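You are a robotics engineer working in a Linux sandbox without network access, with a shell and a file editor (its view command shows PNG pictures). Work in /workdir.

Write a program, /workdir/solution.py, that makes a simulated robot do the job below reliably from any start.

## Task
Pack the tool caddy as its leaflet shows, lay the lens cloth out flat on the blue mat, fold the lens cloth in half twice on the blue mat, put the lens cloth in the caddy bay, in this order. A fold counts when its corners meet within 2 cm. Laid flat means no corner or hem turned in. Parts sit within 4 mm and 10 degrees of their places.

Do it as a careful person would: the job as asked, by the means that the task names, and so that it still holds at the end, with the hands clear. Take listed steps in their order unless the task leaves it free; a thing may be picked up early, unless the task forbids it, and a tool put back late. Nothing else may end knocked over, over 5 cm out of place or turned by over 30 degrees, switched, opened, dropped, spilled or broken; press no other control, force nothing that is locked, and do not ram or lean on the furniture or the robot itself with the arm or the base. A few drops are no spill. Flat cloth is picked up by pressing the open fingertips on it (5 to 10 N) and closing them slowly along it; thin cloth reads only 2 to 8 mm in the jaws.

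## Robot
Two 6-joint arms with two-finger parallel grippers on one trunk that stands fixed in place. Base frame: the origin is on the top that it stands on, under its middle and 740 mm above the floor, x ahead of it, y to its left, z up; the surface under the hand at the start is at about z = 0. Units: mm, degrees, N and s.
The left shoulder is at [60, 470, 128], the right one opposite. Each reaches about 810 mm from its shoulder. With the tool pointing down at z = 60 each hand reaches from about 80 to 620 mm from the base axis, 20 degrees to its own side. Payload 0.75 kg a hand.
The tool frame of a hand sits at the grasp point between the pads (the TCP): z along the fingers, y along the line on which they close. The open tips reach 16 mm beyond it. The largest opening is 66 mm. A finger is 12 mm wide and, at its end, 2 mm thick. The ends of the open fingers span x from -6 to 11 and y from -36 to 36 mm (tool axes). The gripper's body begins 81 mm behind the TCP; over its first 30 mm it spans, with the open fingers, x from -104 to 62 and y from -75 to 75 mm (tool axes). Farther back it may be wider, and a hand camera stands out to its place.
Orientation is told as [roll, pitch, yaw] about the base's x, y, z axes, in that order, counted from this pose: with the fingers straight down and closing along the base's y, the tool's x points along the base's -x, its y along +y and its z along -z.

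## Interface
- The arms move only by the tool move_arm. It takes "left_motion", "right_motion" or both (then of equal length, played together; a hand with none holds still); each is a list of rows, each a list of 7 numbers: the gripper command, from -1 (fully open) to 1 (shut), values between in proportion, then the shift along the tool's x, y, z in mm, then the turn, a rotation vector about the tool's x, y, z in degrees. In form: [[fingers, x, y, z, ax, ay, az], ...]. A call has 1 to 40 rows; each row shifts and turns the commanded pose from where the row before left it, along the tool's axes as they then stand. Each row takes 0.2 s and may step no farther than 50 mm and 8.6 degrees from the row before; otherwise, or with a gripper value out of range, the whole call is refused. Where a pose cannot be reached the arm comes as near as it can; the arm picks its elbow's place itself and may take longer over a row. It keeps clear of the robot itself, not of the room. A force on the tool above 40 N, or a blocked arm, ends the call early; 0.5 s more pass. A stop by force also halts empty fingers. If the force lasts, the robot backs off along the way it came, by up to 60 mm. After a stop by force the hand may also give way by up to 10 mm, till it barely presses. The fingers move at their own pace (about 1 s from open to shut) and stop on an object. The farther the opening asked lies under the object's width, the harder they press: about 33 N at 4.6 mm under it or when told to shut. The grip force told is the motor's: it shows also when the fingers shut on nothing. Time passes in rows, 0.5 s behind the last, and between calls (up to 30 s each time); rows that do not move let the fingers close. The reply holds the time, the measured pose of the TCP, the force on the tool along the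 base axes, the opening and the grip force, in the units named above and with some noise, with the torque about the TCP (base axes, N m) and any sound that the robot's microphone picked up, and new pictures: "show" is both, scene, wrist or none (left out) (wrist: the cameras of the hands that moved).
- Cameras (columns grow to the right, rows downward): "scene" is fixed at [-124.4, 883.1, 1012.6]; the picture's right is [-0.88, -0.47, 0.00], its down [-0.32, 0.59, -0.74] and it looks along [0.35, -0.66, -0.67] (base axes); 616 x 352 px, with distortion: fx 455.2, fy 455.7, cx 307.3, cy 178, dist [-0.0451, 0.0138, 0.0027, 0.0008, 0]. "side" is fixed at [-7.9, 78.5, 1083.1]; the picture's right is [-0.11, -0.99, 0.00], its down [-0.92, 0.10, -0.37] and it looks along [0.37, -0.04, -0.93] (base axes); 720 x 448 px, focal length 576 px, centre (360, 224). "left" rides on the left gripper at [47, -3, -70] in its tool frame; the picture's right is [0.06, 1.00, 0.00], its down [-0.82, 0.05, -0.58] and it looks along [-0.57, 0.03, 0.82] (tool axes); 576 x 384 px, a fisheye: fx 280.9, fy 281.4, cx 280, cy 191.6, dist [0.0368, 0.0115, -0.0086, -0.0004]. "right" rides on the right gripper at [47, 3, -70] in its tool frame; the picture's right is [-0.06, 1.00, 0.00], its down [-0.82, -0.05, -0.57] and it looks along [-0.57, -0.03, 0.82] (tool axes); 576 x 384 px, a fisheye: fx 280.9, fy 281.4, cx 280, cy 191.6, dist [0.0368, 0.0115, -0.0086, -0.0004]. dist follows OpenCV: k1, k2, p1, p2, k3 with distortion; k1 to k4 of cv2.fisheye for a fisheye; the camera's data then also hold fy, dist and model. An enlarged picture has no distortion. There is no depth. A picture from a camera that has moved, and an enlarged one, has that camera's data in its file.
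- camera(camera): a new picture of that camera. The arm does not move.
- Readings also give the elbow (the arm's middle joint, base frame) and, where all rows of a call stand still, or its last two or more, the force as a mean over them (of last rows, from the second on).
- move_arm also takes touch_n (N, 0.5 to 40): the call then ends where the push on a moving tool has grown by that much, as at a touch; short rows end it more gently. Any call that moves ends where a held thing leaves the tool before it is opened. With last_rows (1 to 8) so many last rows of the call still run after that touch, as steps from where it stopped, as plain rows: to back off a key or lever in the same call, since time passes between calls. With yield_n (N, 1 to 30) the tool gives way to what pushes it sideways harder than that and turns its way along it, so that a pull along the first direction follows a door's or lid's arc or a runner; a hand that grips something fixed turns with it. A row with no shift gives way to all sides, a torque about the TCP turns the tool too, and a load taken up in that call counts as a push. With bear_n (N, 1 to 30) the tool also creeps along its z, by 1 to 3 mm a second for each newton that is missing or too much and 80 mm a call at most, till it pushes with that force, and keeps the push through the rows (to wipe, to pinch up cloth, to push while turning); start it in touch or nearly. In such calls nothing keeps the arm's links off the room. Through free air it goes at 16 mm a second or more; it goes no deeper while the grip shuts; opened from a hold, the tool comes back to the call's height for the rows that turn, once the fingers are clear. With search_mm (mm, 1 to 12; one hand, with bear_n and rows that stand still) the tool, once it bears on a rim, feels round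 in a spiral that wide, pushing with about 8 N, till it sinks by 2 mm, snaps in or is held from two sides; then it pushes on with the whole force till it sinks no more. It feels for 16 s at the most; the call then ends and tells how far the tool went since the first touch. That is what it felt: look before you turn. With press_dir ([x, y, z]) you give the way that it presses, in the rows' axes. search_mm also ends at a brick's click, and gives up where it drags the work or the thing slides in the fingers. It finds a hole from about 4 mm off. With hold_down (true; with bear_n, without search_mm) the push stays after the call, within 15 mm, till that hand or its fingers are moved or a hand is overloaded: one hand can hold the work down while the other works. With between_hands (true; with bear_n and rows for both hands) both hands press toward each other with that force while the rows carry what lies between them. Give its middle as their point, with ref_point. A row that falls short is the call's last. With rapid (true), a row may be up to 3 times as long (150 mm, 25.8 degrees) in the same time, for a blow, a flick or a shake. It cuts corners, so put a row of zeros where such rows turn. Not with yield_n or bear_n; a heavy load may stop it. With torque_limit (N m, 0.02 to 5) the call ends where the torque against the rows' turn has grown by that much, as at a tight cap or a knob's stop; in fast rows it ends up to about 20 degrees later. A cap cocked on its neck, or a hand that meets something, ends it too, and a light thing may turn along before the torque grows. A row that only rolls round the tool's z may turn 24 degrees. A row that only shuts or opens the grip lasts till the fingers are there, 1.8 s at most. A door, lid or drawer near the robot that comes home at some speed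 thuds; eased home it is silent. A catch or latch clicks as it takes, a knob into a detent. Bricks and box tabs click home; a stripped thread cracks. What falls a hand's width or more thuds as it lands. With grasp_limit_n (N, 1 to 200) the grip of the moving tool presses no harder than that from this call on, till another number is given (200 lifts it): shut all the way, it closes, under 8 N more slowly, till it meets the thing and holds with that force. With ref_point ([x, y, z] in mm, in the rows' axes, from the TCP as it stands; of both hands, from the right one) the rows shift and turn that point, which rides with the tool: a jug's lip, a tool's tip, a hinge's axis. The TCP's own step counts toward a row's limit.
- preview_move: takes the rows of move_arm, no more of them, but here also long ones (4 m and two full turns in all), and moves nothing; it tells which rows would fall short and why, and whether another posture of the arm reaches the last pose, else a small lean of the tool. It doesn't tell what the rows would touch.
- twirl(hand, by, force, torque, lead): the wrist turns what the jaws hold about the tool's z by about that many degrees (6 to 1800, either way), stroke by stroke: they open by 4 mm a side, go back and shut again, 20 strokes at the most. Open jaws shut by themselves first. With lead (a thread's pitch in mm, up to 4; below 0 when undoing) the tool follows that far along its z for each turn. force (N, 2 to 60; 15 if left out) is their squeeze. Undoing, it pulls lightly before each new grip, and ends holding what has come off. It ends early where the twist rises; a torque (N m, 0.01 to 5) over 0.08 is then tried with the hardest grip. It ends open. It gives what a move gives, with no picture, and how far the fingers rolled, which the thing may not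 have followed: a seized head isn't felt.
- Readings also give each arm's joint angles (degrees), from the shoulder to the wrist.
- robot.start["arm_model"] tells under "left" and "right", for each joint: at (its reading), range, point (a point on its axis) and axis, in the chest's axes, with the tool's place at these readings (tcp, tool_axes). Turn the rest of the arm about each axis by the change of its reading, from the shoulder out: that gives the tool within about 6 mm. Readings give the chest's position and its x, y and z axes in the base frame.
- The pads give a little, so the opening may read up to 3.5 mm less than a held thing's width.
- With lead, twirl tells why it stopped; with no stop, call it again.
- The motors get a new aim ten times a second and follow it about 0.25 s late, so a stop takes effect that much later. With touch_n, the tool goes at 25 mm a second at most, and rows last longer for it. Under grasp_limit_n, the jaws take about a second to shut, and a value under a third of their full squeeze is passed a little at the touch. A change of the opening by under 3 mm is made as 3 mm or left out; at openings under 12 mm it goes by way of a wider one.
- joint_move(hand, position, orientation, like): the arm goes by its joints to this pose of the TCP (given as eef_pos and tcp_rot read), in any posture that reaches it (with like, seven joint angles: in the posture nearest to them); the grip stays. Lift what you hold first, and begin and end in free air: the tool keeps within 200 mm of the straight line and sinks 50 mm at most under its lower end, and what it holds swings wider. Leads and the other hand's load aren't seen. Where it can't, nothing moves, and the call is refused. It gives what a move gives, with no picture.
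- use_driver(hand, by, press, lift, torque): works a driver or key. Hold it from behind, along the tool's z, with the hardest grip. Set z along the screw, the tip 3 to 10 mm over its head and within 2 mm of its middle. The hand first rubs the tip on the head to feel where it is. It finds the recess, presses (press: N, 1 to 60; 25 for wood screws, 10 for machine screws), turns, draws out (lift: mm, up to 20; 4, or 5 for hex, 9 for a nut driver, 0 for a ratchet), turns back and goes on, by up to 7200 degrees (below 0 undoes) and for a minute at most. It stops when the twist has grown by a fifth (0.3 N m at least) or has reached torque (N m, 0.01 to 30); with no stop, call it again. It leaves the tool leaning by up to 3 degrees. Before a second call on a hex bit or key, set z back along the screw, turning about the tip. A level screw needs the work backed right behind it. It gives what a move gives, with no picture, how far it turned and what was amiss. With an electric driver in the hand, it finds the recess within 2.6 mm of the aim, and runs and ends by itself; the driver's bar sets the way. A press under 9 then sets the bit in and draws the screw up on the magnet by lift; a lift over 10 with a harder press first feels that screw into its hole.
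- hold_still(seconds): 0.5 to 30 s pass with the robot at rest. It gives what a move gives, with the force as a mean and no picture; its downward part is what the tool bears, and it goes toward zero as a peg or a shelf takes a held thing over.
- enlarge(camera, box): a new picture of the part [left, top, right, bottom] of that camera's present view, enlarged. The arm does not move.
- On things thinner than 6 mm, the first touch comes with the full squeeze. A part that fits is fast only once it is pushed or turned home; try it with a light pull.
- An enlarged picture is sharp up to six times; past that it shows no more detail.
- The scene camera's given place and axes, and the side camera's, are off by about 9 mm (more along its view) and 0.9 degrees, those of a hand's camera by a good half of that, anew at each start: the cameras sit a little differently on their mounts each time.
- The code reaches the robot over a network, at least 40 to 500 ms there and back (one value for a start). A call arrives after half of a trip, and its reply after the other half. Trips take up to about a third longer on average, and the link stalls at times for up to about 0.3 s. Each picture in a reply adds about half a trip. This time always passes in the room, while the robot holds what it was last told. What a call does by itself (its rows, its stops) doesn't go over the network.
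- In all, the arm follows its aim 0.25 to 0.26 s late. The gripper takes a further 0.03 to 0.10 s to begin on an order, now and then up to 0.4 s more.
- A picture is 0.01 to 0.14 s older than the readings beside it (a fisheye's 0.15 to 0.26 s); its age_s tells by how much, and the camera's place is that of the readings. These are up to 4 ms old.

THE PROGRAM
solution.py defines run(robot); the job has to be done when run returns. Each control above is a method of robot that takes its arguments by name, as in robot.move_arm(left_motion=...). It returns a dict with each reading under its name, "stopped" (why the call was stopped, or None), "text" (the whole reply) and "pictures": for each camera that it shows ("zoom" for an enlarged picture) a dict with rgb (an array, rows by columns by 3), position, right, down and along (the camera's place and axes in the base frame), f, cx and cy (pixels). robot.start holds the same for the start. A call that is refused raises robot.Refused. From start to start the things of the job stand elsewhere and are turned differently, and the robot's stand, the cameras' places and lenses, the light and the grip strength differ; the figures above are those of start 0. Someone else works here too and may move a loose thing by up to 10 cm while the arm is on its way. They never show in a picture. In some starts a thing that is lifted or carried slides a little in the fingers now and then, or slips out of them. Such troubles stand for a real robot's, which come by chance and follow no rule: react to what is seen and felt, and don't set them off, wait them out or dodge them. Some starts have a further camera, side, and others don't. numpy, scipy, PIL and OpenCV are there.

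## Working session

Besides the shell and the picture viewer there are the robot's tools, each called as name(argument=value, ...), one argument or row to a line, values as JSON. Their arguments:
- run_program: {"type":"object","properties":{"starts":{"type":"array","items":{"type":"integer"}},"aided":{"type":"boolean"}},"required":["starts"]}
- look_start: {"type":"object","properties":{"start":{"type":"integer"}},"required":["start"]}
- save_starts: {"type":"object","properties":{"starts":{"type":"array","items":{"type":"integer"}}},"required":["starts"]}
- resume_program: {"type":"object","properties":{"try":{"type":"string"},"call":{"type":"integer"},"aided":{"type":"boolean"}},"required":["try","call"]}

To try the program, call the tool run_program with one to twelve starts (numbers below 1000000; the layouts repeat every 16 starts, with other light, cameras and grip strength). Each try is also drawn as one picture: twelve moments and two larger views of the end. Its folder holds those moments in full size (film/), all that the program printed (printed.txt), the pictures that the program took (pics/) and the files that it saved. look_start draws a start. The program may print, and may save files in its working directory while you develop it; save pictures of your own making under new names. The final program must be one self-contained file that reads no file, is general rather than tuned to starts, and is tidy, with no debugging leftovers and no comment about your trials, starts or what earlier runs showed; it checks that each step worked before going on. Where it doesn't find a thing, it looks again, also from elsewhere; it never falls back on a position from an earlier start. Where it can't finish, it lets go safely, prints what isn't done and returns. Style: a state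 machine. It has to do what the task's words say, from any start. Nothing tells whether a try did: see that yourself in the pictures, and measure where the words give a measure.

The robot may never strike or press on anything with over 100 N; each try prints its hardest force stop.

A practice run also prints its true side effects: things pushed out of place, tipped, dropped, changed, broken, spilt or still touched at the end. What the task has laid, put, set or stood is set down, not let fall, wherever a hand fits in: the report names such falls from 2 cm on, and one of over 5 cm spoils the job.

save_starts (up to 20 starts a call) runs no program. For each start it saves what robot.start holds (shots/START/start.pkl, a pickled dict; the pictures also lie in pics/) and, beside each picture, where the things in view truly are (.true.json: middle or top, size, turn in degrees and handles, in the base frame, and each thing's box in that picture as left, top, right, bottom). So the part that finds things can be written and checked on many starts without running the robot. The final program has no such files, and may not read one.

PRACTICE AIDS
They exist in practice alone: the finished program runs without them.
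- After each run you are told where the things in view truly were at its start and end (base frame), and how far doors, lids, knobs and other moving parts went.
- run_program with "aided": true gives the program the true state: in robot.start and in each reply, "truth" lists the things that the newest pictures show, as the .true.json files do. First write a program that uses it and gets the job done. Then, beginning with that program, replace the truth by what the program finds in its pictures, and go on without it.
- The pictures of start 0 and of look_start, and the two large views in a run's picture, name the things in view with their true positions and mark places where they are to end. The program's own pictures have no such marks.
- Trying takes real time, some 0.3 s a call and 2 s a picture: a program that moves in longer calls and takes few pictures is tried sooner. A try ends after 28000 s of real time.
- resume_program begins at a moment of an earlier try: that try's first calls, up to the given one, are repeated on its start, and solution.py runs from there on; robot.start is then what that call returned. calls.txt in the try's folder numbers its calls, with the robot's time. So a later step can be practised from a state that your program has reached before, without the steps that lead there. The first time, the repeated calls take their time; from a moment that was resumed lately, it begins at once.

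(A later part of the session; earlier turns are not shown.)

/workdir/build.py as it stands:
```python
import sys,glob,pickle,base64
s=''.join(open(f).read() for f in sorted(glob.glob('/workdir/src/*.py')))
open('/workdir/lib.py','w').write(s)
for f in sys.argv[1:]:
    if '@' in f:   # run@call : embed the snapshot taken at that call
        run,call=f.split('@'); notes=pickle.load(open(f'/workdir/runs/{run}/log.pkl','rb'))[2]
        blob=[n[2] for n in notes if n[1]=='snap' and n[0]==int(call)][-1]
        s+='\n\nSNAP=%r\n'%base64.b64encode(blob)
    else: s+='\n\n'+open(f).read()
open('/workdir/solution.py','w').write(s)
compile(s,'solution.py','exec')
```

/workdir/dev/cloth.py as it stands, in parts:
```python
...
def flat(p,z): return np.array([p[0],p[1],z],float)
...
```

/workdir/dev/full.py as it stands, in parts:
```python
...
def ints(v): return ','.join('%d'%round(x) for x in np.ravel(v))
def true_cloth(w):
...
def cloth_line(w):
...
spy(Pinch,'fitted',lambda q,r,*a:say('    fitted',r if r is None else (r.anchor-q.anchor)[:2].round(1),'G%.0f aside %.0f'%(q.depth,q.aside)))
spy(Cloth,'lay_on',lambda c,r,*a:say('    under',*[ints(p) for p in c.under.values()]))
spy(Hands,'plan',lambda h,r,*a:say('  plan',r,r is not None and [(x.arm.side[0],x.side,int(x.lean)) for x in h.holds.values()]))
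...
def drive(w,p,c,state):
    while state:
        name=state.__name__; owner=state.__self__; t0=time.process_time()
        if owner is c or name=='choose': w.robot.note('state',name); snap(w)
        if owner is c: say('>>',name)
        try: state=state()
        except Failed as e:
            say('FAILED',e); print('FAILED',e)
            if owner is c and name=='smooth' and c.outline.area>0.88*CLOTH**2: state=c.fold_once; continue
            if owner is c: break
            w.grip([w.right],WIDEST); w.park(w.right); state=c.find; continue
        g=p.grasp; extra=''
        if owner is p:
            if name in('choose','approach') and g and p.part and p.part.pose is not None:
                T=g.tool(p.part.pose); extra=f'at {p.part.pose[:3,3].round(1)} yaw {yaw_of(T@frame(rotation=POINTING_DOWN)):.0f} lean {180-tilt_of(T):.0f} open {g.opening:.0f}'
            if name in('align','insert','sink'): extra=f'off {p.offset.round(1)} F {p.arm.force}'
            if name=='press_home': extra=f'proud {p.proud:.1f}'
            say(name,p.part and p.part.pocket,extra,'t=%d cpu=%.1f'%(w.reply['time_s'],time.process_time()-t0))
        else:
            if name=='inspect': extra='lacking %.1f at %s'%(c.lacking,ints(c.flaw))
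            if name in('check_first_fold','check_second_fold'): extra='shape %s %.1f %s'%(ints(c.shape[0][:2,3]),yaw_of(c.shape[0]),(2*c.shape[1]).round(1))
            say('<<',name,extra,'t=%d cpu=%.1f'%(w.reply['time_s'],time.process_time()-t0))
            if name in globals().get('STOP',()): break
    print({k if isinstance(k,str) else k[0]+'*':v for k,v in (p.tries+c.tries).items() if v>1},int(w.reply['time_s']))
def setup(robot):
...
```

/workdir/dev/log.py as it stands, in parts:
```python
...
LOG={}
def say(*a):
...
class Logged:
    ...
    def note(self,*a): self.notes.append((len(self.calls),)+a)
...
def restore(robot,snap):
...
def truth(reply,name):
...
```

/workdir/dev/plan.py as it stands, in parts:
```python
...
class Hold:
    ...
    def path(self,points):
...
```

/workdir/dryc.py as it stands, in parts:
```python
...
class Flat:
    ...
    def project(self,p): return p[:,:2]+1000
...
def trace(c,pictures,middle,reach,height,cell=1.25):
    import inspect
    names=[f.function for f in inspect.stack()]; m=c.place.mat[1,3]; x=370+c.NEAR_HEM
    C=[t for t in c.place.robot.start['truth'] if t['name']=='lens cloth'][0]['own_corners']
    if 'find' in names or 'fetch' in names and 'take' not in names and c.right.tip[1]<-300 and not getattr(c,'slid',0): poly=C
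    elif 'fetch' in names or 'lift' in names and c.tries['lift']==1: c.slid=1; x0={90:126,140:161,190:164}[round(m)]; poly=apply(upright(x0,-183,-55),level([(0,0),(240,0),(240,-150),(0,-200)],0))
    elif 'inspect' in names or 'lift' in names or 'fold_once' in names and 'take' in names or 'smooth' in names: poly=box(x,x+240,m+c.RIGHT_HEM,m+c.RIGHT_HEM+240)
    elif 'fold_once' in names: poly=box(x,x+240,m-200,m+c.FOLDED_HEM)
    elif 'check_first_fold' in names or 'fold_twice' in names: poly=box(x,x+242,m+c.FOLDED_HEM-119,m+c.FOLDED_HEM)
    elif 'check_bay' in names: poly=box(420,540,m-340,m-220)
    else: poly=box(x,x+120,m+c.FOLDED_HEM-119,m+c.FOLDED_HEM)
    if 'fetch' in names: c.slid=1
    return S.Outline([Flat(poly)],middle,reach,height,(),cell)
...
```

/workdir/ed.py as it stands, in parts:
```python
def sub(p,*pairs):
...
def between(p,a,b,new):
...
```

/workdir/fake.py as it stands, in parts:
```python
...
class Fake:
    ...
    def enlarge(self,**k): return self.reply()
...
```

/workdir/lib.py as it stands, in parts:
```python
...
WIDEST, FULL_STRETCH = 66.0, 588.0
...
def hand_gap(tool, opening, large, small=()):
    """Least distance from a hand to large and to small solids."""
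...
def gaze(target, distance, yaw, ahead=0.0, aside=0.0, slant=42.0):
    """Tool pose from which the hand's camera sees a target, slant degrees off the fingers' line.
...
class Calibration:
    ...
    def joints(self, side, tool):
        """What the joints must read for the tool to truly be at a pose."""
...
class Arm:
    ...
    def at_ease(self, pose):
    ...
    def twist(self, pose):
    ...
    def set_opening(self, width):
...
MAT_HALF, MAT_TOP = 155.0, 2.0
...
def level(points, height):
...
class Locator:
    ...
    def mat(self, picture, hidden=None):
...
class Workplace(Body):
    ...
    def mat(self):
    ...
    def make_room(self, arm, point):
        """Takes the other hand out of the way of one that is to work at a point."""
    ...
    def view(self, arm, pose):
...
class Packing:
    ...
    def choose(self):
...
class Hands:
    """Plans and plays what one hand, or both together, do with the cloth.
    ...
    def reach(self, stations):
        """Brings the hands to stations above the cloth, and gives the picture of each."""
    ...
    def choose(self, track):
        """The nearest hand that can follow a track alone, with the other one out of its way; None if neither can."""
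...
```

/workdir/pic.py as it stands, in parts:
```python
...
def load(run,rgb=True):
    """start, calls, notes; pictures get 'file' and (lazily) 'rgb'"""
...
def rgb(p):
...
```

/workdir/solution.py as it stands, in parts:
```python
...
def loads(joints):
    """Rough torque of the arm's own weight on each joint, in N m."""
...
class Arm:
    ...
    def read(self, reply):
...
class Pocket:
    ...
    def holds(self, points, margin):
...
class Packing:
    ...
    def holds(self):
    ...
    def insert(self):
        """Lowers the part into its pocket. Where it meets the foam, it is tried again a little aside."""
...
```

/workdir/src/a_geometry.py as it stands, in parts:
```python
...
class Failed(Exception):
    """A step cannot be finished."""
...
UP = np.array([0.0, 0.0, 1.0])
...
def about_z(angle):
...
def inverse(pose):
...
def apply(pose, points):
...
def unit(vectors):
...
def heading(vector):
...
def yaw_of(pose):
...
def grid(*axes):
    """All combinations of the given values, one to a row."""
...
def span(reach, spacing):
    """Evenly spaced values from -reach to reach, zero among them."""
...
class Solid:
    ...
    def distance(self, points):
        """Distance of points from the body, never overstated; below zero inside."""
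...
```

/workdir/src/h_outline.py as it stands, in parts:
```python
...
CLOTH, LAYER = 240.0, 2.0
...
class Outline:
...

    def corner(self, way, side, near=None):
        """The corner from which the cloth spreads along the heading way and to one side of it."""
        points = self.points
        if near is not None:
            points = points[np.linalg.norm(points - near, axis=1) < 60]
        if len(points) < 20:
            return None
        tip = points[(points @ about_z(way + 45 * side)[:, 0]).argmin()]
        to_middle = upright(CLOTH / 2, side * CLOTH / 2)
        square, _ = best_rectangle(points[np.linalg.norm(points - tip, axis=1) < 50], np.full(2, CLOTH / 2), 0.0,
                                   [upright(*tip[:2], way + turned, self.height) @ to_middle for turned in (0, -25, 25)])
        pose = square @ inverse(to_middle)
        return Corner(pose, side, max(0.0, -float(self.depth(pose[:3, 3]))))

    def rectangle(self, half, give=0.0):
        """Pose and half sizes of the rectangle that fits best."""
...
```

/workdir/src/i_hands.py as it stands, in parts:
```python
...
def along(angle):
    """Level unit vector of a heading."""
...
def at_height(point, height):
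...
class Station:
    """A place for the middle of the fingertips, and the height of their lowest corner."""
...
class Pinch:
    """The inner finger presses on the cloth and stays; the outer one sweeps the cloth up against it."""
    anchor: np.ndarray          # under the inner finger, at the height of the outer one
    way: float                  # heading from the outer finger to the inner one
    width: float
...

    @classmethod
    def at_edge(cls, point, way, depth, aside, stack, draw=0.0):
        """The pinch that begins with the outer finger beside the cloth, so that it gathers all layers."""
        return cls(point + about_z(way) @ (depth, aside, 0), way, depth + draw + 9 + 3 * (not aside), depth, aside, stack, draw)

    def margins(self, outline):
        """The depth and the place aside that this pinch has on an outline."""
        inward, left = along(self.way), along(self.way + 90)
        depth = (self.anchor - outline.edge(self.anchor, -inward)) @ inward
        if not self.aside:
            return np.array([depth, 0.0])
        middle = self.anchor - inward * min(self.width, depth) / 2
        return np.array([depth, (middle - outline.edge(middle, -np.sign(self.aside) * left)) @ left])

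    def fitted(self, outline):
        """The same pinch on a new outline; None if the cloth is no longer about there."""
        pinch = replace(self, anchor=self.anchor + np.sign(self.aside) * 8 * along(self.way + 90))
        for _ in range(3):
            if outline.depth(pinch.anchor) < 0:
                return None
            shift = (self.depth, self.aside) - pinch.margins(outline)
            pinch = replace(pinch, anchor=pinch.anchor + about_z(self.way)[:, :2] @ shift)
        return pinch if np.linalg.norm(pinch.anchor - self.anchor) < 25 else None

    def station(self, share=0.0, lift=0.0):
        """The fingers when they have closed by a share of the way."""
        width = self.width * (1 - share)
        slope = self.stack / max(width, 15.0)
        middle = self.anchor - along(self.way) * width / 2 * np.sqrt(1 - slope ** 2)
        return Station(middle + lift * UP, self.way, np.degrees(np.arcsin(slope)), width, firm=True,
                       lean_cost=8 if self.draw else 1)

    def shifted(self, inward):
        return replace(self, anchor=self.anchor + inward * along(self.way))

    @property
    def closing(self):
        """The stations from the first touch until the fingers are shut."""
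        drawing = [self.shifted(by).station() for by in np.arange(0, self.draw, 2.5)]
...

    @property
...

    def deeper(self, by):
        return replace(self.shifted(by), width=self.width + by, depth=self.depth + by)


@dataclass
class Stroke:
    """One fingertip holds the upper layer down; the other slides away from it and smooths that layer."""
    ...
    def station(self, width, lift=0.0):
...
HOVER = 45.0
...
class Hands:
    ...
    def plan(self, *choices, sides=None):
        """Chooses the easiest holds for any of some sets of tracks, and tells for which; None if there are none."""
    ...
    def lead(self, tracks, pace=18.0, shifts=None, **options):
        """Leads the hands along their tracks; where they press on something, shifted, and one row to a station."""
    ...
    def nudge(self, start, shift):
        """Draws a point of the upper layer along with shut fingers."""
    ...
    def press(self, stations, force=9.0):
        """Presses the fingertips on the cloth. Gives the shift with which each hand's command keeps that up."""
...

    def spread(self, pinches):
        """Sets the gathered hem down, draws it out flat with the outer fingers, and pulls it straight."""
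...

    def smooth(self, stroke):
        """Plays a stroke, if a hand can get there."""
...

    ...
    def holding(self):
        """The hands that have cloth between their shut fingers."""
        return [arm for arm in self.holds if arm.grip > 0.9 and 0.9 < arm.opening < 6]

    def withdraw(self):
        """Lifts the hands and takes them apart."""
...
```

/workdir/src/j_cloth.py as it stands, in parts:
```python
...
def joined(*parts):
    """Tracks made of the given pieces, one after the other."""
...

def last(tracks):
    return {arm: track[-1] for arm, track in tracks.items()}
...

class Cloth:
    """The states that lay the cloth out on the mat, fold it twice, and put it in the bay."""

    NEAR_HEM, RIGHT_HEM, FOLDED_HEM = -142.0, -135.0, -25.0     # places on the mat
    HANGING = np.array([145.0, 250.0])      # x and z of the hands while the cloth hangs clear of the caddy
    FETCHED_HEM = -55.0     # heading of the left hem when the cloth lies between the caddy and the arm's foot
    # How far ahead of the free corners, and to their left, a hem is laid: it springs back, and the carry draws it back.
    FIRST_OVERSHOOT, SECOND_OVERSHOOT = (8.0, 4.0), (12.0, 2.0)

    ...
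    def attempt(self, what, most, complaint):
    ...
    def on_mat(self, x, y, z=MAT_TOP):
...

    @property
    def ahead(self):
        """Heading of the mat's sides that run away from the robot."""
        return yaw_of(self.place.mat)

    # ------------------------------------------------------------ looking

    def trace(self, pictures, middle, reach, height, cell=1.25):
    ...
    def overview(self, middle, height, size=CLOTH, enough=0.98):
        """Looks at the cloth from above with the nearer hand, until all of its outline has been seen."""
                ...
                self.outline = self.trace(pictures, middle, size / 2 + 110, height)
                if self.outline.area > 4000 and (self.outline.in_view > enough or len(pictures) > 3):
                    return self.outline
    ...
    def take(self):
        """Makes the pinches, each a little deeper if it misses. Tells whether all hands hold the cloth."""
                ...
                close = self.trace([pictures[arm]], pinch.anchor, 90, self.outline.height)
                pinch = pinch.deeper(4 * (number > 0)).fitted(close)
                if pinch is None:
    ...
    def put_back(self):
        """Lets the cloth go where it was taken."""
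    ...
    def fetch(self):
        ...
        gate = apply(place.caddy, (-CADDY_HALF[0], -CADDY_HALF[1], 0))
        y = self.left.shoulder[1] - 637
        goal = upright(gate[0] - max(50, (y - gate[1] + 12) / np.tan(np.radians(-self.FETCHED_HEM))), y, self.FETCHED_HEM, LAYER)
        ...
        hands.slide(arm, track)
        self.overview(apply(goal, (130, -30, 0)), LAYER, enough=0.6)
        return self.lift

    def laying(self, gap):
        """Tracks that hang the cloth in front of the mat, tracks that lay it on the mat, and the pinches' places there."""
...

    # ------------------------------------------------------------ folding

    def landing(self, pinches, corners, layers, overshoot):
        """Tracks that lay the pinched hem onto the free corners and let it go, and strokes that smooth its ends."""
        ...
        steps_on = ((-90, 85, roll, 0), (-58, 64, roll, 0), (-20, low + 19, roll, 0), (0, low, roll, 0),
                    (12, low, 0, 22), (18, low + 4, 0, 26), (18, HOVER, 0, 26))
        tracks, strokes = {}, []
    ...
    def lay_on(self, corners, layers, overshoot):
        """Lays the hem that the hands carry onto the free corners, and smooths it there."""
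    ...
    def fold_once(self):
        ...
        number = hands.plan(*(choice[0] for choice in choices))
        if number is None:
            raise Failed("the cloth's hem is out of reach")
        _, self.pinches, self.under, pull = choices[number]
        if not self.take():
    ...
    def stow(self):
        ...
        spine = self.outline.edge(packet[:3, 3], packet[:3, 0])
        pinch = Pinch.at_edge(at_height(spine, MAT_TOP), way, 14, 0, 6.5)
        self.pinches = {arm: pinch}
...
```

```bash
cd /workdir; cp -r src src_036; cat ed.py; python3 - <<'E'
from ed import *
p='src/i_hands.py'
between(p,'    def margins(self, outline):','    def station(self, share=0.0, lift=0.0):','''    @classmethod
    def on_top(cls, outline, near, way, reach=60):
        """The pinch nearest to a point at which both fingertips come down on the cloth; None if there is none."""
        middles, half = near + level(grid(span(reach, 2), span(reach, 2)), 0), 16 * along(way)
        middles = middles[np.minimum(outline.depth(middles - half), outline.depth(middles + half)) > 9]
        if not len(middles):
            return None
        return cls(middles[np.linalg.norm(middles - near, axis=1).argmin()] + half, way, 32.0, 41.0)

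    @property
    def middle(self):
        return self.anchor - along(self.way) * self.width / 2

    def margins(self, outline):
        """The depth and the place aside that this pinch has on an outline."""
        inward, left = along(self.way), along(self.way + 90)
        depth = (self.anchor - outline.edge(self.anchor, -inward)) @ inward
        if not self.aside:
            return np.array([depth, 0.0])
        middle = self.anchor - inward * min(self.width, depth) / 2
        return np.array([depth, (middle - outline.edge(middle, -np.sign(self.aside) * left)) @ left])

    def fitted(self, outline, misses=0):
        """The same pinch on a new outline, deeper after misses; None if the cloth is no longer about there."""
        if not self.stack:
            inward = unit((outline.middle - self.middle) * (1, 1, 0))
            return self.on_top(outline, self.middle + 5 * bool(misses) * inward, self.way, 20)
        deeper = 4 * bool(misses)
        pinch = replace(self, anchor=self.anchor + np.sign(self.aside) * 8 * along(self.way + 90),
                        width=self.width + deeper, depth=self.depth + deeper)
        for _ in range(3):
            if outline.depth(pinch.anchor) < 0:
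                return None
            shift = (pinch.depth, pinch.aside) - pinch.margins(outline)
            pinch = replace(pinch, anchor=pinch.anchor + about_z(self.way)[:, :2] @ shift)
        return pinch if np.linalg.norm(pinch.anchor - self.anchor) < 30 else None

''')
sub(p,('''
    def deeper(self, by):
        return replace(self.shifted(by), width=self.width + by, depth=self.depth + by)
''',''),
('0.9 < arm.opening < 6','0.9 < arm.opening < 12'))
between(p,'    def spread(self, pinches):','    def smooth(self, stroke):','''    def spread(self, pinches, drag):
        """Sets the gathered hem down, draws it out flat with the outer fingers, and pulls it straight and along."""
        shifts = self.press({arm: pinch.station(1.0) for arm, pinch in pinches.items()})
        middle = np.mean([pinch.anchor for pinch in pinches.values()], 0)
        tracks = {}
        for arm, pinch in pinches.items():
            places = [pinch.anchor + 6 * unit(pinch.anchor - middle) + share * drag for share in np.linspace(0, 1, 12)]
            tracks[arm] = [pinch.station(share) for share in np.linspace(1, 0, 8)]
            tracks[arm] += [replace(pinch, anchor=place).station() for place in places]
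        self.lead(tracks, shifts=shifts)
        self.lead({arm: [replace(track[-1], point=track[-1].point + HOVER * UP)] for arm, track in tracks.items()}, 10, look=True)

''')
p='src/j_cloth.py'
between(p,'def last(tracks):','class Cloth:','')
sub(p,('NEAR_HEM, RIGHT_HEM, FOLDED_HEM = -142.0, -135.0, -25.0','NEAR_HEM, RIGHT_HEM, FOLDED_HEM = -140.0, -128.0, -25.0'),
('''    HANGING = np.array([145.0, 250.0])      # x and z of the hands while the cloth hangs clear of the caddy
''','''    DRAPING = ((145, 250), (195, 205), (285, 140))      # x and z of the hands, from where the cloth hangs clear of the caddy
'''),
('(8.0, 4.0), (12.0, 2.0)','(12.0, 2.0), (1.0, 2.0)'),
('pinch.deeper(4 * (number > 0)).fitted(close)','pinch.fitted(close, number)'),
('y = self.left.shoulder[1] - 637','y = self.left.shoulder[1] - 622'))
between(p,'    def laying(self, gap):','    # ------------------------------------------------------------ folding','''    def draping(self, gap):
        """Tracks that hang the cloth in front of the mat by a hem held that wide, and begin to draw it onto the mat."""
        left = self.on_mat(0, self.RIGHT_HEM + CLOTH - self.left_stub)[1]
        return {arm: [Station(np.array([x, y, z]), self.ways[arm]) for x, z in self.DRAPING]
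                for arm, y in ((self.left, left), (self.right, left - gap))}

    def stretch(self):
        """Hangs the cloth in front of the mat and draws the held hem straight. Tells how far apart the hands hold it."""
        wanted = gap = min(distance(*(pinch.middle for pinch in self.pinches.values())), CLOTH - 30) - 4
        self.hands.lead(first(self.draping(gap)), 22, look=True)
        while wanted < CLOTH - 22 and wanted - gap < 4:
            wanted += 8
            self.hands.lead(first(self.draping(wanted)), shifts={arm: np.zeros(3) for arm in self.pinches})
            gap = distance(self.left.tip, self.right.tip)
        return gap - 3

    def lift(self):
        """Takes the left hem by its near corner and as far along as the right hand can, and lifts the cloth."""
        self.attempt("lift", 6, "the cloth could not be picked up")
        hands, outline = self.hands, self.outline
        near, far = (at_height(outline.corner(self.FETCHED_HEM + turned, side).point, LAYER / 2)
                     for turned, side in ((-85, 1), (-70, -1)))
        hem = heading(far - near)
        for length, *ways in itertools.product((1.0, 0.85, 0.7, 0.55), (-160, -175), hem - np.array([90, 70, 110])):
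            self.pinches = {arm: Pinch.on_top(outline, point, way)
                            for arm, point, way in zip((self.left, self.right), (near, near + length * (far - near)), ways)}
            if not all(self.pinches.values()):
                continue
            gap = min(distance(*(pinch.middle for pinch in self.pinches.values())), CLOTH - 22) - 4
            self.ways = {arm: self.ahead + pinch.way - hem - 90 for arm, pinch in self.pinches.items()}
            hanging = np.array([self.DRAPING[0][0] + 20, self.left.shoulder[1] - 660, self.DRAPING[0][1]])
            rising = {arm: [Station(at_height(pinch.middle + (0, 15, 0), 70), pinch.way),
                            Station(hanging + np.sign(arm.shoulder[1]) * gap / 2 * along(100), self.ways[arm] + 10, most_lean=24)]
                      for arm, pinch in self.pinches.items()}
            if hands.plan(joined(self.pinching, rising), sides=self.facing) is not None:
                break
        else:
            return self.fetch
        if not self.take():
            self.put_back()
            self.overview(outline.middle, outline.height, enough=0.6)
            return self.lift
        self.left_stub = (self.pinches[self.left].middle - near) @ along(hem)
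        hands.lead(rising, 26, look=True)
        return self.lay

    def laying(self, gap, drag):
        """Tracks that lay the held hem down backward, short of its place, and the pinches' places there."""
        tracks, ends = self.draping(gap), {}
        for arm, pinch in self.pinches.items():
            end = self.on_mat(self.NEAR_HEM + CLOTH - 24, 0, MAT_TOP + LAYER / 2) - drag
            end[1] = tracks[arm][0].point[1]
            ends[arm] = replace(pinch, anchor=end + 16 * along(self.ways[arm]), way=self.ways[arm])
            tracks[arm] += [Station(at_height(ends[arm].anchor + (ahead, 0, 0), z), self.ways[arm])
                            for ahead, z in ((-10, 88), (34, 54), (28, 34), (8, 16))]
        return tracks, ends

    def lay(self):
        """Lays the hanging cloth out on the mat, and draws it flat."""
        hands, drag = self.hands, 62 * along(self.ahead)
        tracks, ends = self.laying(CLOTH - 50, drag)
        pressing = {arm: [end.station(1.0), replace(end, anchor=end.anchor + drag).station()] for arm, end in ends.items()}
        if hands.plan(joined(tracks, pressing), sides=self.facing) is None:
            raise Failed("the mat is out of reach")
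        tracks, ends = self.laying(self.stretch(), drag)
        hands.lead(tracks, 22, look=True)
        hands.spread(ends, drag)
        hands.withdraw()
        return self.inspect

    def inspect(self):
        """Checks that the cloth lies flat: it covers its whole square, right into the corners."""
        outline = self.overview(self.on_mat(self.NEAR_HEM + CLOTH / 2, self.RIGHT_HEM + CLOTH / 2), MAT_TOP + LAYER / 2)
        self.shape = square, half = outline.rectangle((CLOTH / 2 + 1, CLOTH / 2 + 1))
        rim = apply(square, level(np.vstack([rectangle(half, 4.0)[0], grid((-1, 1), (-1, 1)) * half]), 0))
        self.flaw = rim[outline.depth(rim).argmin()]
        self.lacking = -float(outline.depth(self.flaw))
        lenience = self.tries["turn over"] + self.tries["smooth"] / 2
        if self.lacking < 11 + lenience and outline.area > (0.995 - 0.005 * lenience) * CLOTH ** 2:
            return self.fold_once
        return self.smooth if self.lacking < 25 and self.tries["smooth"] < 3 else self.turn_over

    def smooth(self):
        """Draws the hem out where it falls short of the square, or strokes a turned corner open."""
        self.tries["smooth"] += 1
        outline, square = self.outline, self.shape[0]
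        edge = outline.points[np.linalg.norm(outline.points - self.flaw, axis=1).argmin()]
        x, y = np.sign(apply(inverse(square), self.flaw)[:2])
        corner = outline.corner(yaw_of(square) + 90 * (1 + x), x * y, edge)
        blunt = corner is not None and corner.missing > 6 and distance(corner.point, self.flaw) < 25
        if blunt and self.tries["smooth"] % 2:
            self.hands.smooth(Stroke(at_height(corner.point, MAT_TOP), heading(corner.point - edge), 1))
        else:
            self.hands.nudge(outline.inside(edge, 9), (self.flaw - edge) * (1 + 2 / self.lacking))
        return self.inspect

    def draw_left(self, ahead):
        """Draws the cloth away from the caddy by its left hem, that far from the near corner."""
        self.attempt("draw left", 5, "the cloth's hem is out of reach")
        place = self.on_mat(self.NEAR_HEM + ahead, self.RIGHT_HEM + CLOTH + 8 * self.tries["draw left"])
        corner = self.outline.corner(self.ahead, -1)
        start = self.outline.inside(corner.inward(ahead, 0), 14)
        self.hands.nudge(start, (place - corner.inward(ahead, 0)) * (1, 1, 0))
        return self.inspect

    def turn_over(self):
        """Takes the near hem, which trailed and so lies clean, and lays the cloth out again on its other face."""
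        hands, outline = self.hands, self.outline
        corners = {self.left: outline.corner(self.ahead, -1), self.right: outline.corner(self.ahead, 1)}
        way = heading(corners[self.left].point - corners[self.right].point) - 90
        self.pinches = {arm: Pinch.at_edge(at_height(corner.point, MAT_TOP), way, 28, 12 * corner.side, 1.5)
                        for arm, corner in corners.items()}
        self.ways, self.left_stub = dict.fromkeys(corners, self.ahead), 12
        rising = {arm: [Station(at_height(pinch.anchor - 10 * along(way), 70), way)] for arm, pinch in self.pinches.items()}
        far = {arm: self.on_mat(self.NEAR_HEM + CLOTH, self.RIGHT_HEM + CLOTH * (arm is self.left)) for arm in corners}
        over = self.landing(self.pinches, far, 1, (10, 0))[0]
        if hands.plan(joined(self.pinching, rising, self.draping(CLOTH - 28), over)) is None:
            return self.draw_left(0)
        self.attempt("turn over", 5, "the cloth could not be laid out flat")
        self.tries["smooth"] = 0
        if not self.take():
            self.put_back()
            return self.inspect
        hands.lead(rising, 16)
        draping = self.draping(self.stretch())
        self.pinches = {arm: replace(pinch, anchor=draping[arm][0].point, way=self.ahead) for arm, pinch in self.pinches.items()}
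        far[self.right] = far[self.left] - along(self.ahead + 90) * (distance(*(pinch.anchor for pinch in self.pinches.values())) + 24)
        over = self.landing(self.pinches, far, 1, (10, 0))[0]
        hands.lead(joined(draping, {arm: track[:2] for arm, track in over.items()}), 22)
        self.lay_on(far, 1, (10, 0))
        return self.inspect

''')
sub(p,('''class Cloth:''','''def first(tracks, count=1):
    return {arm: track[:count] for arm, track in tracks.items()}


class Cloth:'''),
('''    @property
    def pinching(self):''','''    @property
    def facing(self):
        """The sides with which the hands' cameras face each other while they carry a hem ahead of the cloth."""
        return {self.left: 1, self.right: -1}

    @property
    def pinching(self):'''),
('(12, low, 0, 22), (18, low + 4, 0, 26), (18, HOVER, 0, 26))','(11, low, 20, 22), (16, low + 5, 20, 28), (16, HOVER, 10, 28))'),
('''        if number is None:
            raise Failed("the cloth's hem is out of reach")
''','''        if number is None:
            return self.draw_left(CLOTH / 2)
'''),
('way, 14, 0, 6.5)','way, 16, 0, 5.5)'))
sub('src/h_outline.py',('''    def corner(self, way, side, near=None):''','''    def inside(self, point, depth):
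        """The spot nearest to a point that lies so deep inside the outline."""
        spots = point + level(grid(span(50, 2), span(50, 2)), 0)
        return spots[(np.linalg.norm(spots - point, axis=1) + 10 * np.maximum(depth - self.depth(spots), 0)).argmin()]

    def corner(self, way, side, near=None):'''))
E
grep -n "^def \|^class " src/a_geometry.py | tr '\n' ' '; grep -n "distance\b" src/*.py | grep -v "j_cloth\|\.distance" | cut -c1-110
```

```text
def sub(p,*pairs):
    s=open(p).read()
    for a,b in pairs:
        assert s.count(a)==1,(p,a,s.count(a)); s=s.replace(a,b)
    open(p,'w').write(s)
def between(p,a,b,new):
    s=open(p).read(); i=s.index(a); j=s.index(b,i) if b else len(s)
    open(p,'w').write(s[:i]+new+s[j:])
20:class Failed(Exception): 30:def turn(vector): 35:def turn_vector(matrix): 40:def about_y(angle): 45:def about_z(angle): 50:def frame(position=(0, 0, 0), rotation=None): 58:def upright(x, y, yaw=0.0, z=0.0): 62:def levelled(pose, z=0.0): 66:def inverse(pose): 70:def apply(pose, points): 74:def step(six): 79:def step_between(start, end): 85:def moved(pose, shift): 89:def raised(pose, height): 93:def unit(vectors): 98:def heading(vector): 102:def yaw_of(pose): 106:def tilt_of(pose): 110:def wrap(angle, period=360.0): 114:def grid(*axes): 119:def span(reach, spacing): 125:def hand_pose(position, yaw, lean=(0.0, 0.0)): 130:class Solid: 184:def ring(radius, height, sides): 189:def drum(*levels): 195:def block(xs, ys, zs, spacing=2.5): 199:def clearance(points, solids): 204:def hidden_by(solids, eye, points, margin=1.0): src/a_geometry.py:179:    def distance(self, points):
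src/a_geometry.py:200:    """Least distance between any of the points and any of the solids."""
src/c_robot.py:45:    """Least distance from a hand to large and to small solids."""
src/c_robot.py:65:def gaze(target, distance, yaw, ahead=0.0, aside=0.0, slant=42.0):
src/c_robot.py:72:    return frame(target - rotation @ (distance * sight + CAMERA_PLACE), rotation)
src/i_hands.py:151:    """Least distance between two arms, each given as (arm, tool pose, opening)."""
```

```bash
cd /workdir; python3 - <<'E'
from ed import *
import re
s=open('src/j_cloth.py').read(); s=re.sub(r'(?<![\w.])distance\(','apart(',s); open('src/j_cloth.py','w').write(s)
sub('src/a_geometry.py',('def heading(vector):','''def apart(a, b):
    return np.linalg.norm(np.subtract(a, b))


def heading(vector):'''))
E
cat > off.py <<'E'
"""offline: restore the program's state at a logged cloth state"""
import pic,pickle,numpy as np,solution as S
from solution import *
class Stop(Exception): pass
class Bot:
    Refused=Stop
    def __init__(s,r): s.start=r; s.calls=[]
    def __getattr__(s,n): raise Stop(n)
def states(run,name):
    st,calls,notes=L=pic.load(run)
    return L,[(n[0],notes[i+1][2]) for i,n in enumerate(notes) if n[1]=='state' and n[2]==name]
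def picture(w,calls,n,side=None):
    r=calls[n-1][2]; side=side or next(iter(r['pictures'])); pic.rgb(r['pictures'][side]); a=getattr(w,side); a.read(r); return a.picture(r)
def at(L,n,snap):
    r=L[1][n-1][2]; b=Bot(r); S.LOG['robot']=b; S.LOG['f']=open('tmp/off.txt','w'); S.FROM='x'
    w=S.restore(b,pickle.loads(snap)); S.begin=lambda r:w
    return S.setup(b)
E
cat > tmp/lift.py <<'E'
import sys; sys.path.insert(0,'.')
from off import *
import time
for s in range(32,44):
    L,sts=states('036_start%d'%s,'lift')
    for n,snap in sts[:2]:
        w,p,c=at(L,n,snap); k=n
        while not L[1][k-1][2]['pictures']: k-=1
        c.outline=c.trace([picture(w,L[1],k)],(200,-300,0),230,LAYER)
        t=time.time()
        try: r=c.lift().__name__
        except Stop: r=[(a.side[0],ints(q.middle[:2]),int(q.way),c.hands.holds[a].lean) for a,q in c.pinches.items()],int(apart(*(q.middle for q in c.pinches.values())))
        print(s,n,r,'%.1f'%(time.time()-t),cloth_line(w) if 0 else ' '.join(ints(x[:2]) for x in np.array(truth(L[1][k-1][2],'lens cloth')[0]['own_corners'])[[0,3]]))
E
sed -i 's/^spy(Hands,.plan.,why)/if "WHY" in globals(): spy(Hands,"plan",why)/' dev/full.py; python3 build.py dev/log.py dev/full.py; python3 tmp/lift.py 2>&1 | sed 's/np.float64//g;s/np.int64//g'
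```

```text
32 228 ([('l', '150,-207', -160, (32.0)), ('r', '332,-352', -133, (0.0))], 232) 0.1 144,-180 350,-278
32 235 ([('l', '153,-198', -160, (32.0)), ('r', '320,-281', -117, (0.0))], 186) 0.1 151,-169 340,-262
33 173 ([('l', '105,-199', -160, (32.0)), ('r', '255,-343', -131, (12.0))], 208) 0.2 101,-173 275,-332
33 204 ([('l', '99,-210', -160, (32.0)), ('r', '267,-340', -118, (16.0))], 212) 0.2 102,-173 284,-323
34 184 ([('l', '108,-194', -160, (28.0)), ('r', '263,-332', -129, (32.0))], 207) 0.3 102,-167 278,-314
35 180 ([('l', '140,-200', -160, (32.0)), ('r', '318,-306', -119, (0.0))], 207) 0.1 132,-173 328,-292
36 185 ([('l', '128,-218', -160, (36.0)), ('r', '300,-320', -117, (0.0))], 200) 0.1 116,-195 321,-306
36 192 ([('l', '139,-198', -160, (32.0)), ('r', '299,-320', -125, (0.0))], 201) 0.1 140,-170 320,-304
37 220 ([('l', '154,-214', -160, (36.0)), ('r', '334,-363', -131, (0.0))], 233) 0.1 142,-191 318,-339
37 227 ([('l', '152,-202', -160, (32.0)), ('r', '327,-351', -135, (0.0))], 229) 0.1 151,-173 309,-322
38 182 fetch 9.3 107,-169 284,-301
38 191 ([('l', '114,-195', -160, (40.0)), ('r', '179,-252', -97, (24.0))], 86) 8.0 107,-170 284,-300
39 188 ([('l', '146,-198', -160, (32.0)), ('r', '315,-318', -124, (0.0))], 206) 0.1 141,-170 330,-303
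40 185 ([('l', '136,-207', -160, (32.0)), ('r', '307,-361', -135, (0.0))], 229) 0.1 126,-178 328,-281
40 192 ([('l', '140,-201', -160, (32.0)), ('r', '319,-319', -128, (0.0))], 213) 0.1 136,-170 322,-267
41 170 ([('l', '137,-201', -160, (32.0)), ('r', '316,-297', -117, (0.0))], 202) 0.1 136,-174 340,-281
41 177 ([('l', '136,-205', -160, (32.0)), ('r', '310,-294', -115, (4.0))], 195) 0.1 135,-178 333,-276
42 229 ([('l', '101,-197', -160, (28.0)), ('r', '260,-321', -127, (40.0))], 201) 0.4 106,-167 284,-305
42 263 ([('l', '115,-179', -160, (24.0)), ('r', '260,-328', -127, (40.0))], 207) 0.4 109,-169 286,-310
43 198 ([('l', '139,-206', -160, (32.0)), ('r', '319,-314', -123, (0.0))], 210) 0.1 128,-173 324,-298
43 205 ([('l', '139,-200', -160, (32.0)), ('r', '315,-295', -118, (16.0))], 200) 0.2 134,-167 318,-271
```

```bash
cd /workdir; python3 - <<'E'
from ed import *
p='src/j_cloth.py'
between(p,'    def lift(self):','    def laying(self, gap, drag):','''    def rising(self, hem):
        """Tracks that lift the fetched hem, which runs along that heading, and turn it across the robot's front."""
        self.ways = {arm: self.ahead + pinch.way - hem - 90 for arm, pinch in self.pinches.items()}
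        gap = min(apart(*(pinch.middle for pinch in self.pinches.values())), CLOTH - 30) - 4
        middle = np.array([self.DRAPING[0][0] + 20, self.left.shoulder[1] - 660, self.DRAPING[0][1]])
        return {arm: [Station(at_height(pinch.middle + (0, 15, 0), 70), pinch.way),
                      Station(middle + self.facing[arm] * gap / 2 * along(100), self.ways[arm] + 10, most_lean=24)]
                for arm, pinch in self.pinches.items()}

    def lift(self):
        """Takes the left hem by its near corner and as far along as the right hand can, and lifts the cloth."""
        self.attempt("lift", 9, "the cloth could not be picked up")
        hands, outline = self.hands, self.outline
        near, far = (at_height(outline.corner(self.FETCHED_HEM + turned, side).point, LAYER / 2)
                     for turned, side in ((-85, 1), (-70, -1)))
        hem = heading(far - near)
        left = Pinch.on_top(outline, near, -163)
        if left is None or hands.plan({self.left: left.stations}, sides=self.facing) is None:
            return self.fetch
        for share, skew in itertools.product((1.0, 0.85, 0.7)[:1 + self.tries["free hem"]], (0, 20, -20)):
            self.pinches = {self.left: left, self.right: Pinch.on_top(outline, near + share * (far - near), hem - 90 + skew)}
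            if self.pinches[self.right] and hands.plan(joined(self.pinching, self.rising(hem)), sides=self.facing) is not None:
                break
        else:
            self.tries["free hem"] += 1
            hands.nudge(outline.inside(far - 25 * along(hem), 30 + 10 * self.tries["free hem"]), 45 * along(hem - 100))
            return self.look_again
        if not self.take():
            self.put_back()
            return self.look_again
        self.left_stub = (self.pinches[self.left].middle - near) @ along(hem)
        hands.lead(self.rising(hem), 26, look=True)
        return self.lay

    def look_again(self):
        self.overview(self.outline.middle, LAYER, enough=0.95)
        return self.lift

''')
sub(p,('LAYER, enough=0.6)\n        return self.lift','LAYER, enough=0.95)\n        return self.lift'),('len(pictures) > 3','len(pictures) > 2'))
sub('dryc.py',("'lift' in names and c.tries['lift']==1","('lift' in names or 'look_again' in names) and c.tries['lift']<4"),("{90:126,140:161,190:164}","{90:105,140:145,190:160}"),('-183,-55','-152,-48'),
("'inspect' in names or 'lift' in names or","'inspect' in names or 'turn_over' in names or"))
E
cat >> dev/full.py <<'E'
def inspect2(c,f=Cloth.inspect):
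    r=f(c)
    if 'FORCE_TURN' in globals() and r.__name__=='fold_once' and not c.tries['turn over']: say('  would fold now'); return c.turn_over
    return r
inspect2.__name__='inspect'; Cloth.inspect=inspect2
E
cat > dev/x8.py <<'E'
FORCE_TURN=1
def corner_near(w,p):
    t=true_cloth(w)
    if t is None: return ''
    return ' '.join(ints(q) for q in t[0] if np.linalg.norm(q-p)<45)
def smooth_v(self,stroke):
    arm=self.choose(stroke.stations)
    if not arm: return say('    no stroke')
    LOG['n']=LOG.get('n',int(abs(self.place.robot.start['left_eef_pos'][0])))+1; v=LOG['n']%3
    self.reach({arm:stroke.station(12,HOVER)}); before=corner_near(self.place,stroke.end)
    shifts=self.press({arm:stroke.station(12)},(6.0,6.0,12.0)[v]); mid=''
    if v==0: self.lead({arm:[stroke.station(w) for w in np.linspace(12,WIDEST,13)]},shifts=shifts)
    else:
        self.lead({arm:[stroke.station(w) for w in np.r_[np.linspace(12,35,6),np.repeat(np.linspace(38,50,5),5)]]},shifts=shifts,look=True); mid=corner_near(self.place,stroke.end)
        self.lead({arm:[stroke.station(w) for w in np.repeat(np.linspace(53.2,66,5),5)]},shifts=shifts)
    self.lead({arm:[stroke.station(WIDEST,HOVER)]},8,look=True)
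    say('    stroke V%d'%v,arm.side[0],'layers',stroke.layers,'end',ints(stroke.end),'|',before,'|',mid,'|',corner_near(self.place,stroke.end))
    LOG['robot'].note('stroke',stroke.end,stroke.way,stroke.layers,arm.side)
Hands.smooth=smooth_v
def corner_views(c,points,way,tag):
    w=c.place; arm=w.left; w.make_room(arm,points[0]); arm.set_opening(WIDEST)
    for p in points:
        for kind,poses in (('top',sorted([gaze(p,160,c.ahead+y,-28,slant=28) for y in (0,90,-90,180)],key=lambda P:abs(arm.twist(P)-arm.joints[5]))),('out',[gaze(p,160,way+180+y,12,slant=30) for y in (0,25,-25)])):
            pose=next((P for P in poses if arm.at_ease(P) and abs(arm.twist(P))<165 and hand_gap(P,WIDEST,w.furniture)>20),None)
            if pose is None: continue
            pic=w.view(arm,pose); n=len(w.robot.calls); u,v=pic.project(p[None])[0]
            w.robot.enlarge(camera='left',box=[int(u-96),int(v-64),int(u+96),int(v+64)])
            w.robot.note('corner',tag,kind,n,p,way,pic.camera,true_cloth(w))
def lay_on2(c,corners,layers,overshoot,f=Cloth.lay_on):
    way=next(iter(c.pinches.values())).way
    f(c,corners,layers,overshoot)
    if layers>1:
        pts=list(corners.values()); corner_views(c,pts if layers==2 else [corners[c.left]],way,layers)
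Cloth.lay_on=lay_on2
E
sed -i "s/if name=='inspect': extra=/if name=='inspect': extra='area %.3f '%(c.outline.area\/CLOTH**2)+/" dev/full.py
python3 build.py dev/log.py dev/full.py dev/x8.py; python3 tmp/lift.py 2>&1 | sed 's/np.float64//g;s/np.int64//g' | grep -E "^(38|42|34)"; python3 dryc.py 1 7 0 2>&1 | tail -20; for s in 1 7 0; do grep -E ">>|plan|FAIL|Error|no stroke" tmp/dry$s.txt | sed -E 's/^\[[0-9]+\] +//' | tr -d "'[]" | tr '\n' ';' | cut -c1-1100; echo; done
```

```text
34 184 ([('l', '108,-196', -163, (28.0)), ('r', '263,-332', -129, (32.0))], 205) 0.3 102,-167 278,-314
===== 1
{} 500
===== 7
{} 494
===== 0
FAILED the mat is out of reach
{} 66
>> find;>> fetch;plan 0 (r, 1, 0);>> lift;plan 0 (l, 1, 24);plan 0 (l, 1, 24), (r, -1, 12);>> lay;plan 0 (l, 1, 12), (r, -1, 16);>> inspect;>> turn_over;plan 0 (l, 1, 0), (r, 1, 0);plan 0 (l, -1, 0);plan 0 (l, -1, 24);AttributeError: Cloth object has no attribute under;>> inspect;>> fold_once;plan 0 (l, -1, 0), (r, -1, 8);plan 0 (l, -1, 0);plan 0 (l, 1, -12);>> check_first_fold;>> fold_twice;plan 0 (l, -1, -20), (r, 1, -12);plan 0 (l, 1, 0);plan 0 (l, 1, 4);>> check_second_fold;>> stow;plan 0 (r, -1, 8);>> check_bay;

>> find;>> fetch;plan 0 (r, 1, 4);>> lift;plan 0 (l, 1, 24);plan 0 (l, 1, 24), (r, -1, 0);>> lay;plan 0 (l, 1, 0), (r, -1, 24);>> inspect;>> turn_over;plan 0 (l, -1, 8), (r, 1, 4);plan 0 (l, -1, 0);plan 0 (l, -1, 12);AttributeError: Cloth object has no attribute under;>> inspect;>> fold_once;plan 1 (r, 1, 0), (l, -1, 16);plan 0 (r, 1, -28);plan None False;plan 0 (l, -1, 0);>> check_first_fold;>> fold_twice;plan 0 (l, -1, -16), (r, -1, 28);plan 0 (l, 1, 0);plan 0 (l, 1, 0);>> check_second_fold;>> stow;plan 0 (r, -1, 20);>> check_bay;

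>> find;>> fetch;plan 0 (r, 1, 4);>> lift;plan 0 (l, 1, 24);plan 0 (l, 1, 24), (r, -1, 0);>> lay;plan None False;FAILED the mat is out of reach;
```

```bash
cd /workdir; python3 - <<'E'
from ed import *
p='src/j_cloth.py'
sub(p,('''        left = self.on_mat(0, self.RIGHT_HEM + CLOTH - self.left_stub)[1]
''','''        left = min(self.on_mat(0, self.RIGHT_HEM + CLOTH - self.left_stub)[1], self.right.shoulder[1] + 545 + gap)
'''))
sub('dev/full.py',("for p in c.under.values()]","for p in a[0].values()]"))
E
echo "WHY=1" > dev/why.py; python3 build.py dev/log.py dev/why.py dev/full.py dev/x8.py; python3 dryc.py 0 2>&1 | tail -20; for s in 0; do grep -E ">>|plan|FAIL|Error|no stroke|why" tmp/dry$s.txt | sed -E 's/^\[[0-9]+\] +//' | tr -d "'[]" | tr '\n' ';' | cut -c1-1500; echo; done; python3 tmp/lift.py 2>&1 | sed 's/np.float64//g;s/np.int64//g' | tail -12
```

```text
===== 0
FAILED the mat is out of reach
{} 66
>> find;>> fetch;plan 0 (r, 1, 4);>> lift;plan 0 (l, 1, 24);plan 0 (l, 1, 24), (r, -1, 0);>> lay;plan None False;why left 1 -40..40 -40..40 -40..40 -40..40 -40..40 -40..40 -40..40 -36..40 -36..40;why left -1 -40..40 -40..40 -40..40 -40..40 -40..40 -40..40 -40..40 -36..40 -36..40;why pts 145,265,250 195,265,205 285,265,140 360,272,88 404,272,54 398,272,34 378,272,16 370,272,3 446,265,3;why right 1 reach -40..-24 -40..16 -40..12 -40..8 -36..12 -32..16 -24..-16 -36..-32;why right -1 -4..40 -8..40 -12..40 -12..40 -8..40 -8..40 -12..36 16..28 32..40;why pts 145,75,250 195,75,205 285,75,140 358,75,88 402,75,54 396,75,34 376,75,16 368,75,3 446,75,3;FAILED the mat is out of reach;

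  File "/workdir/off.py", line 8, in __getattr__
    def __getattr__(s,n): raise Stop(n)
                          ^^^^^^^^^^^^^
off.Stop: move_arm

During handling of the above exception, another exception occurred:

Traceback (most recent call last):
  File "/workdir/tmp/lift.py", line 12, in <module>
    except Stop: r=[(a.side[0],ints(q.middle[:2]),int(q.way),c.hands.holds[a].lean) for a,q in c.pinches.items()],int(apart(*(q.middle for q in c.pinches.values())))
                                                             ~~~~~~~~~~~~~^^^
KeyError: <solution.Arm object at 0x7f12000677d0>
```

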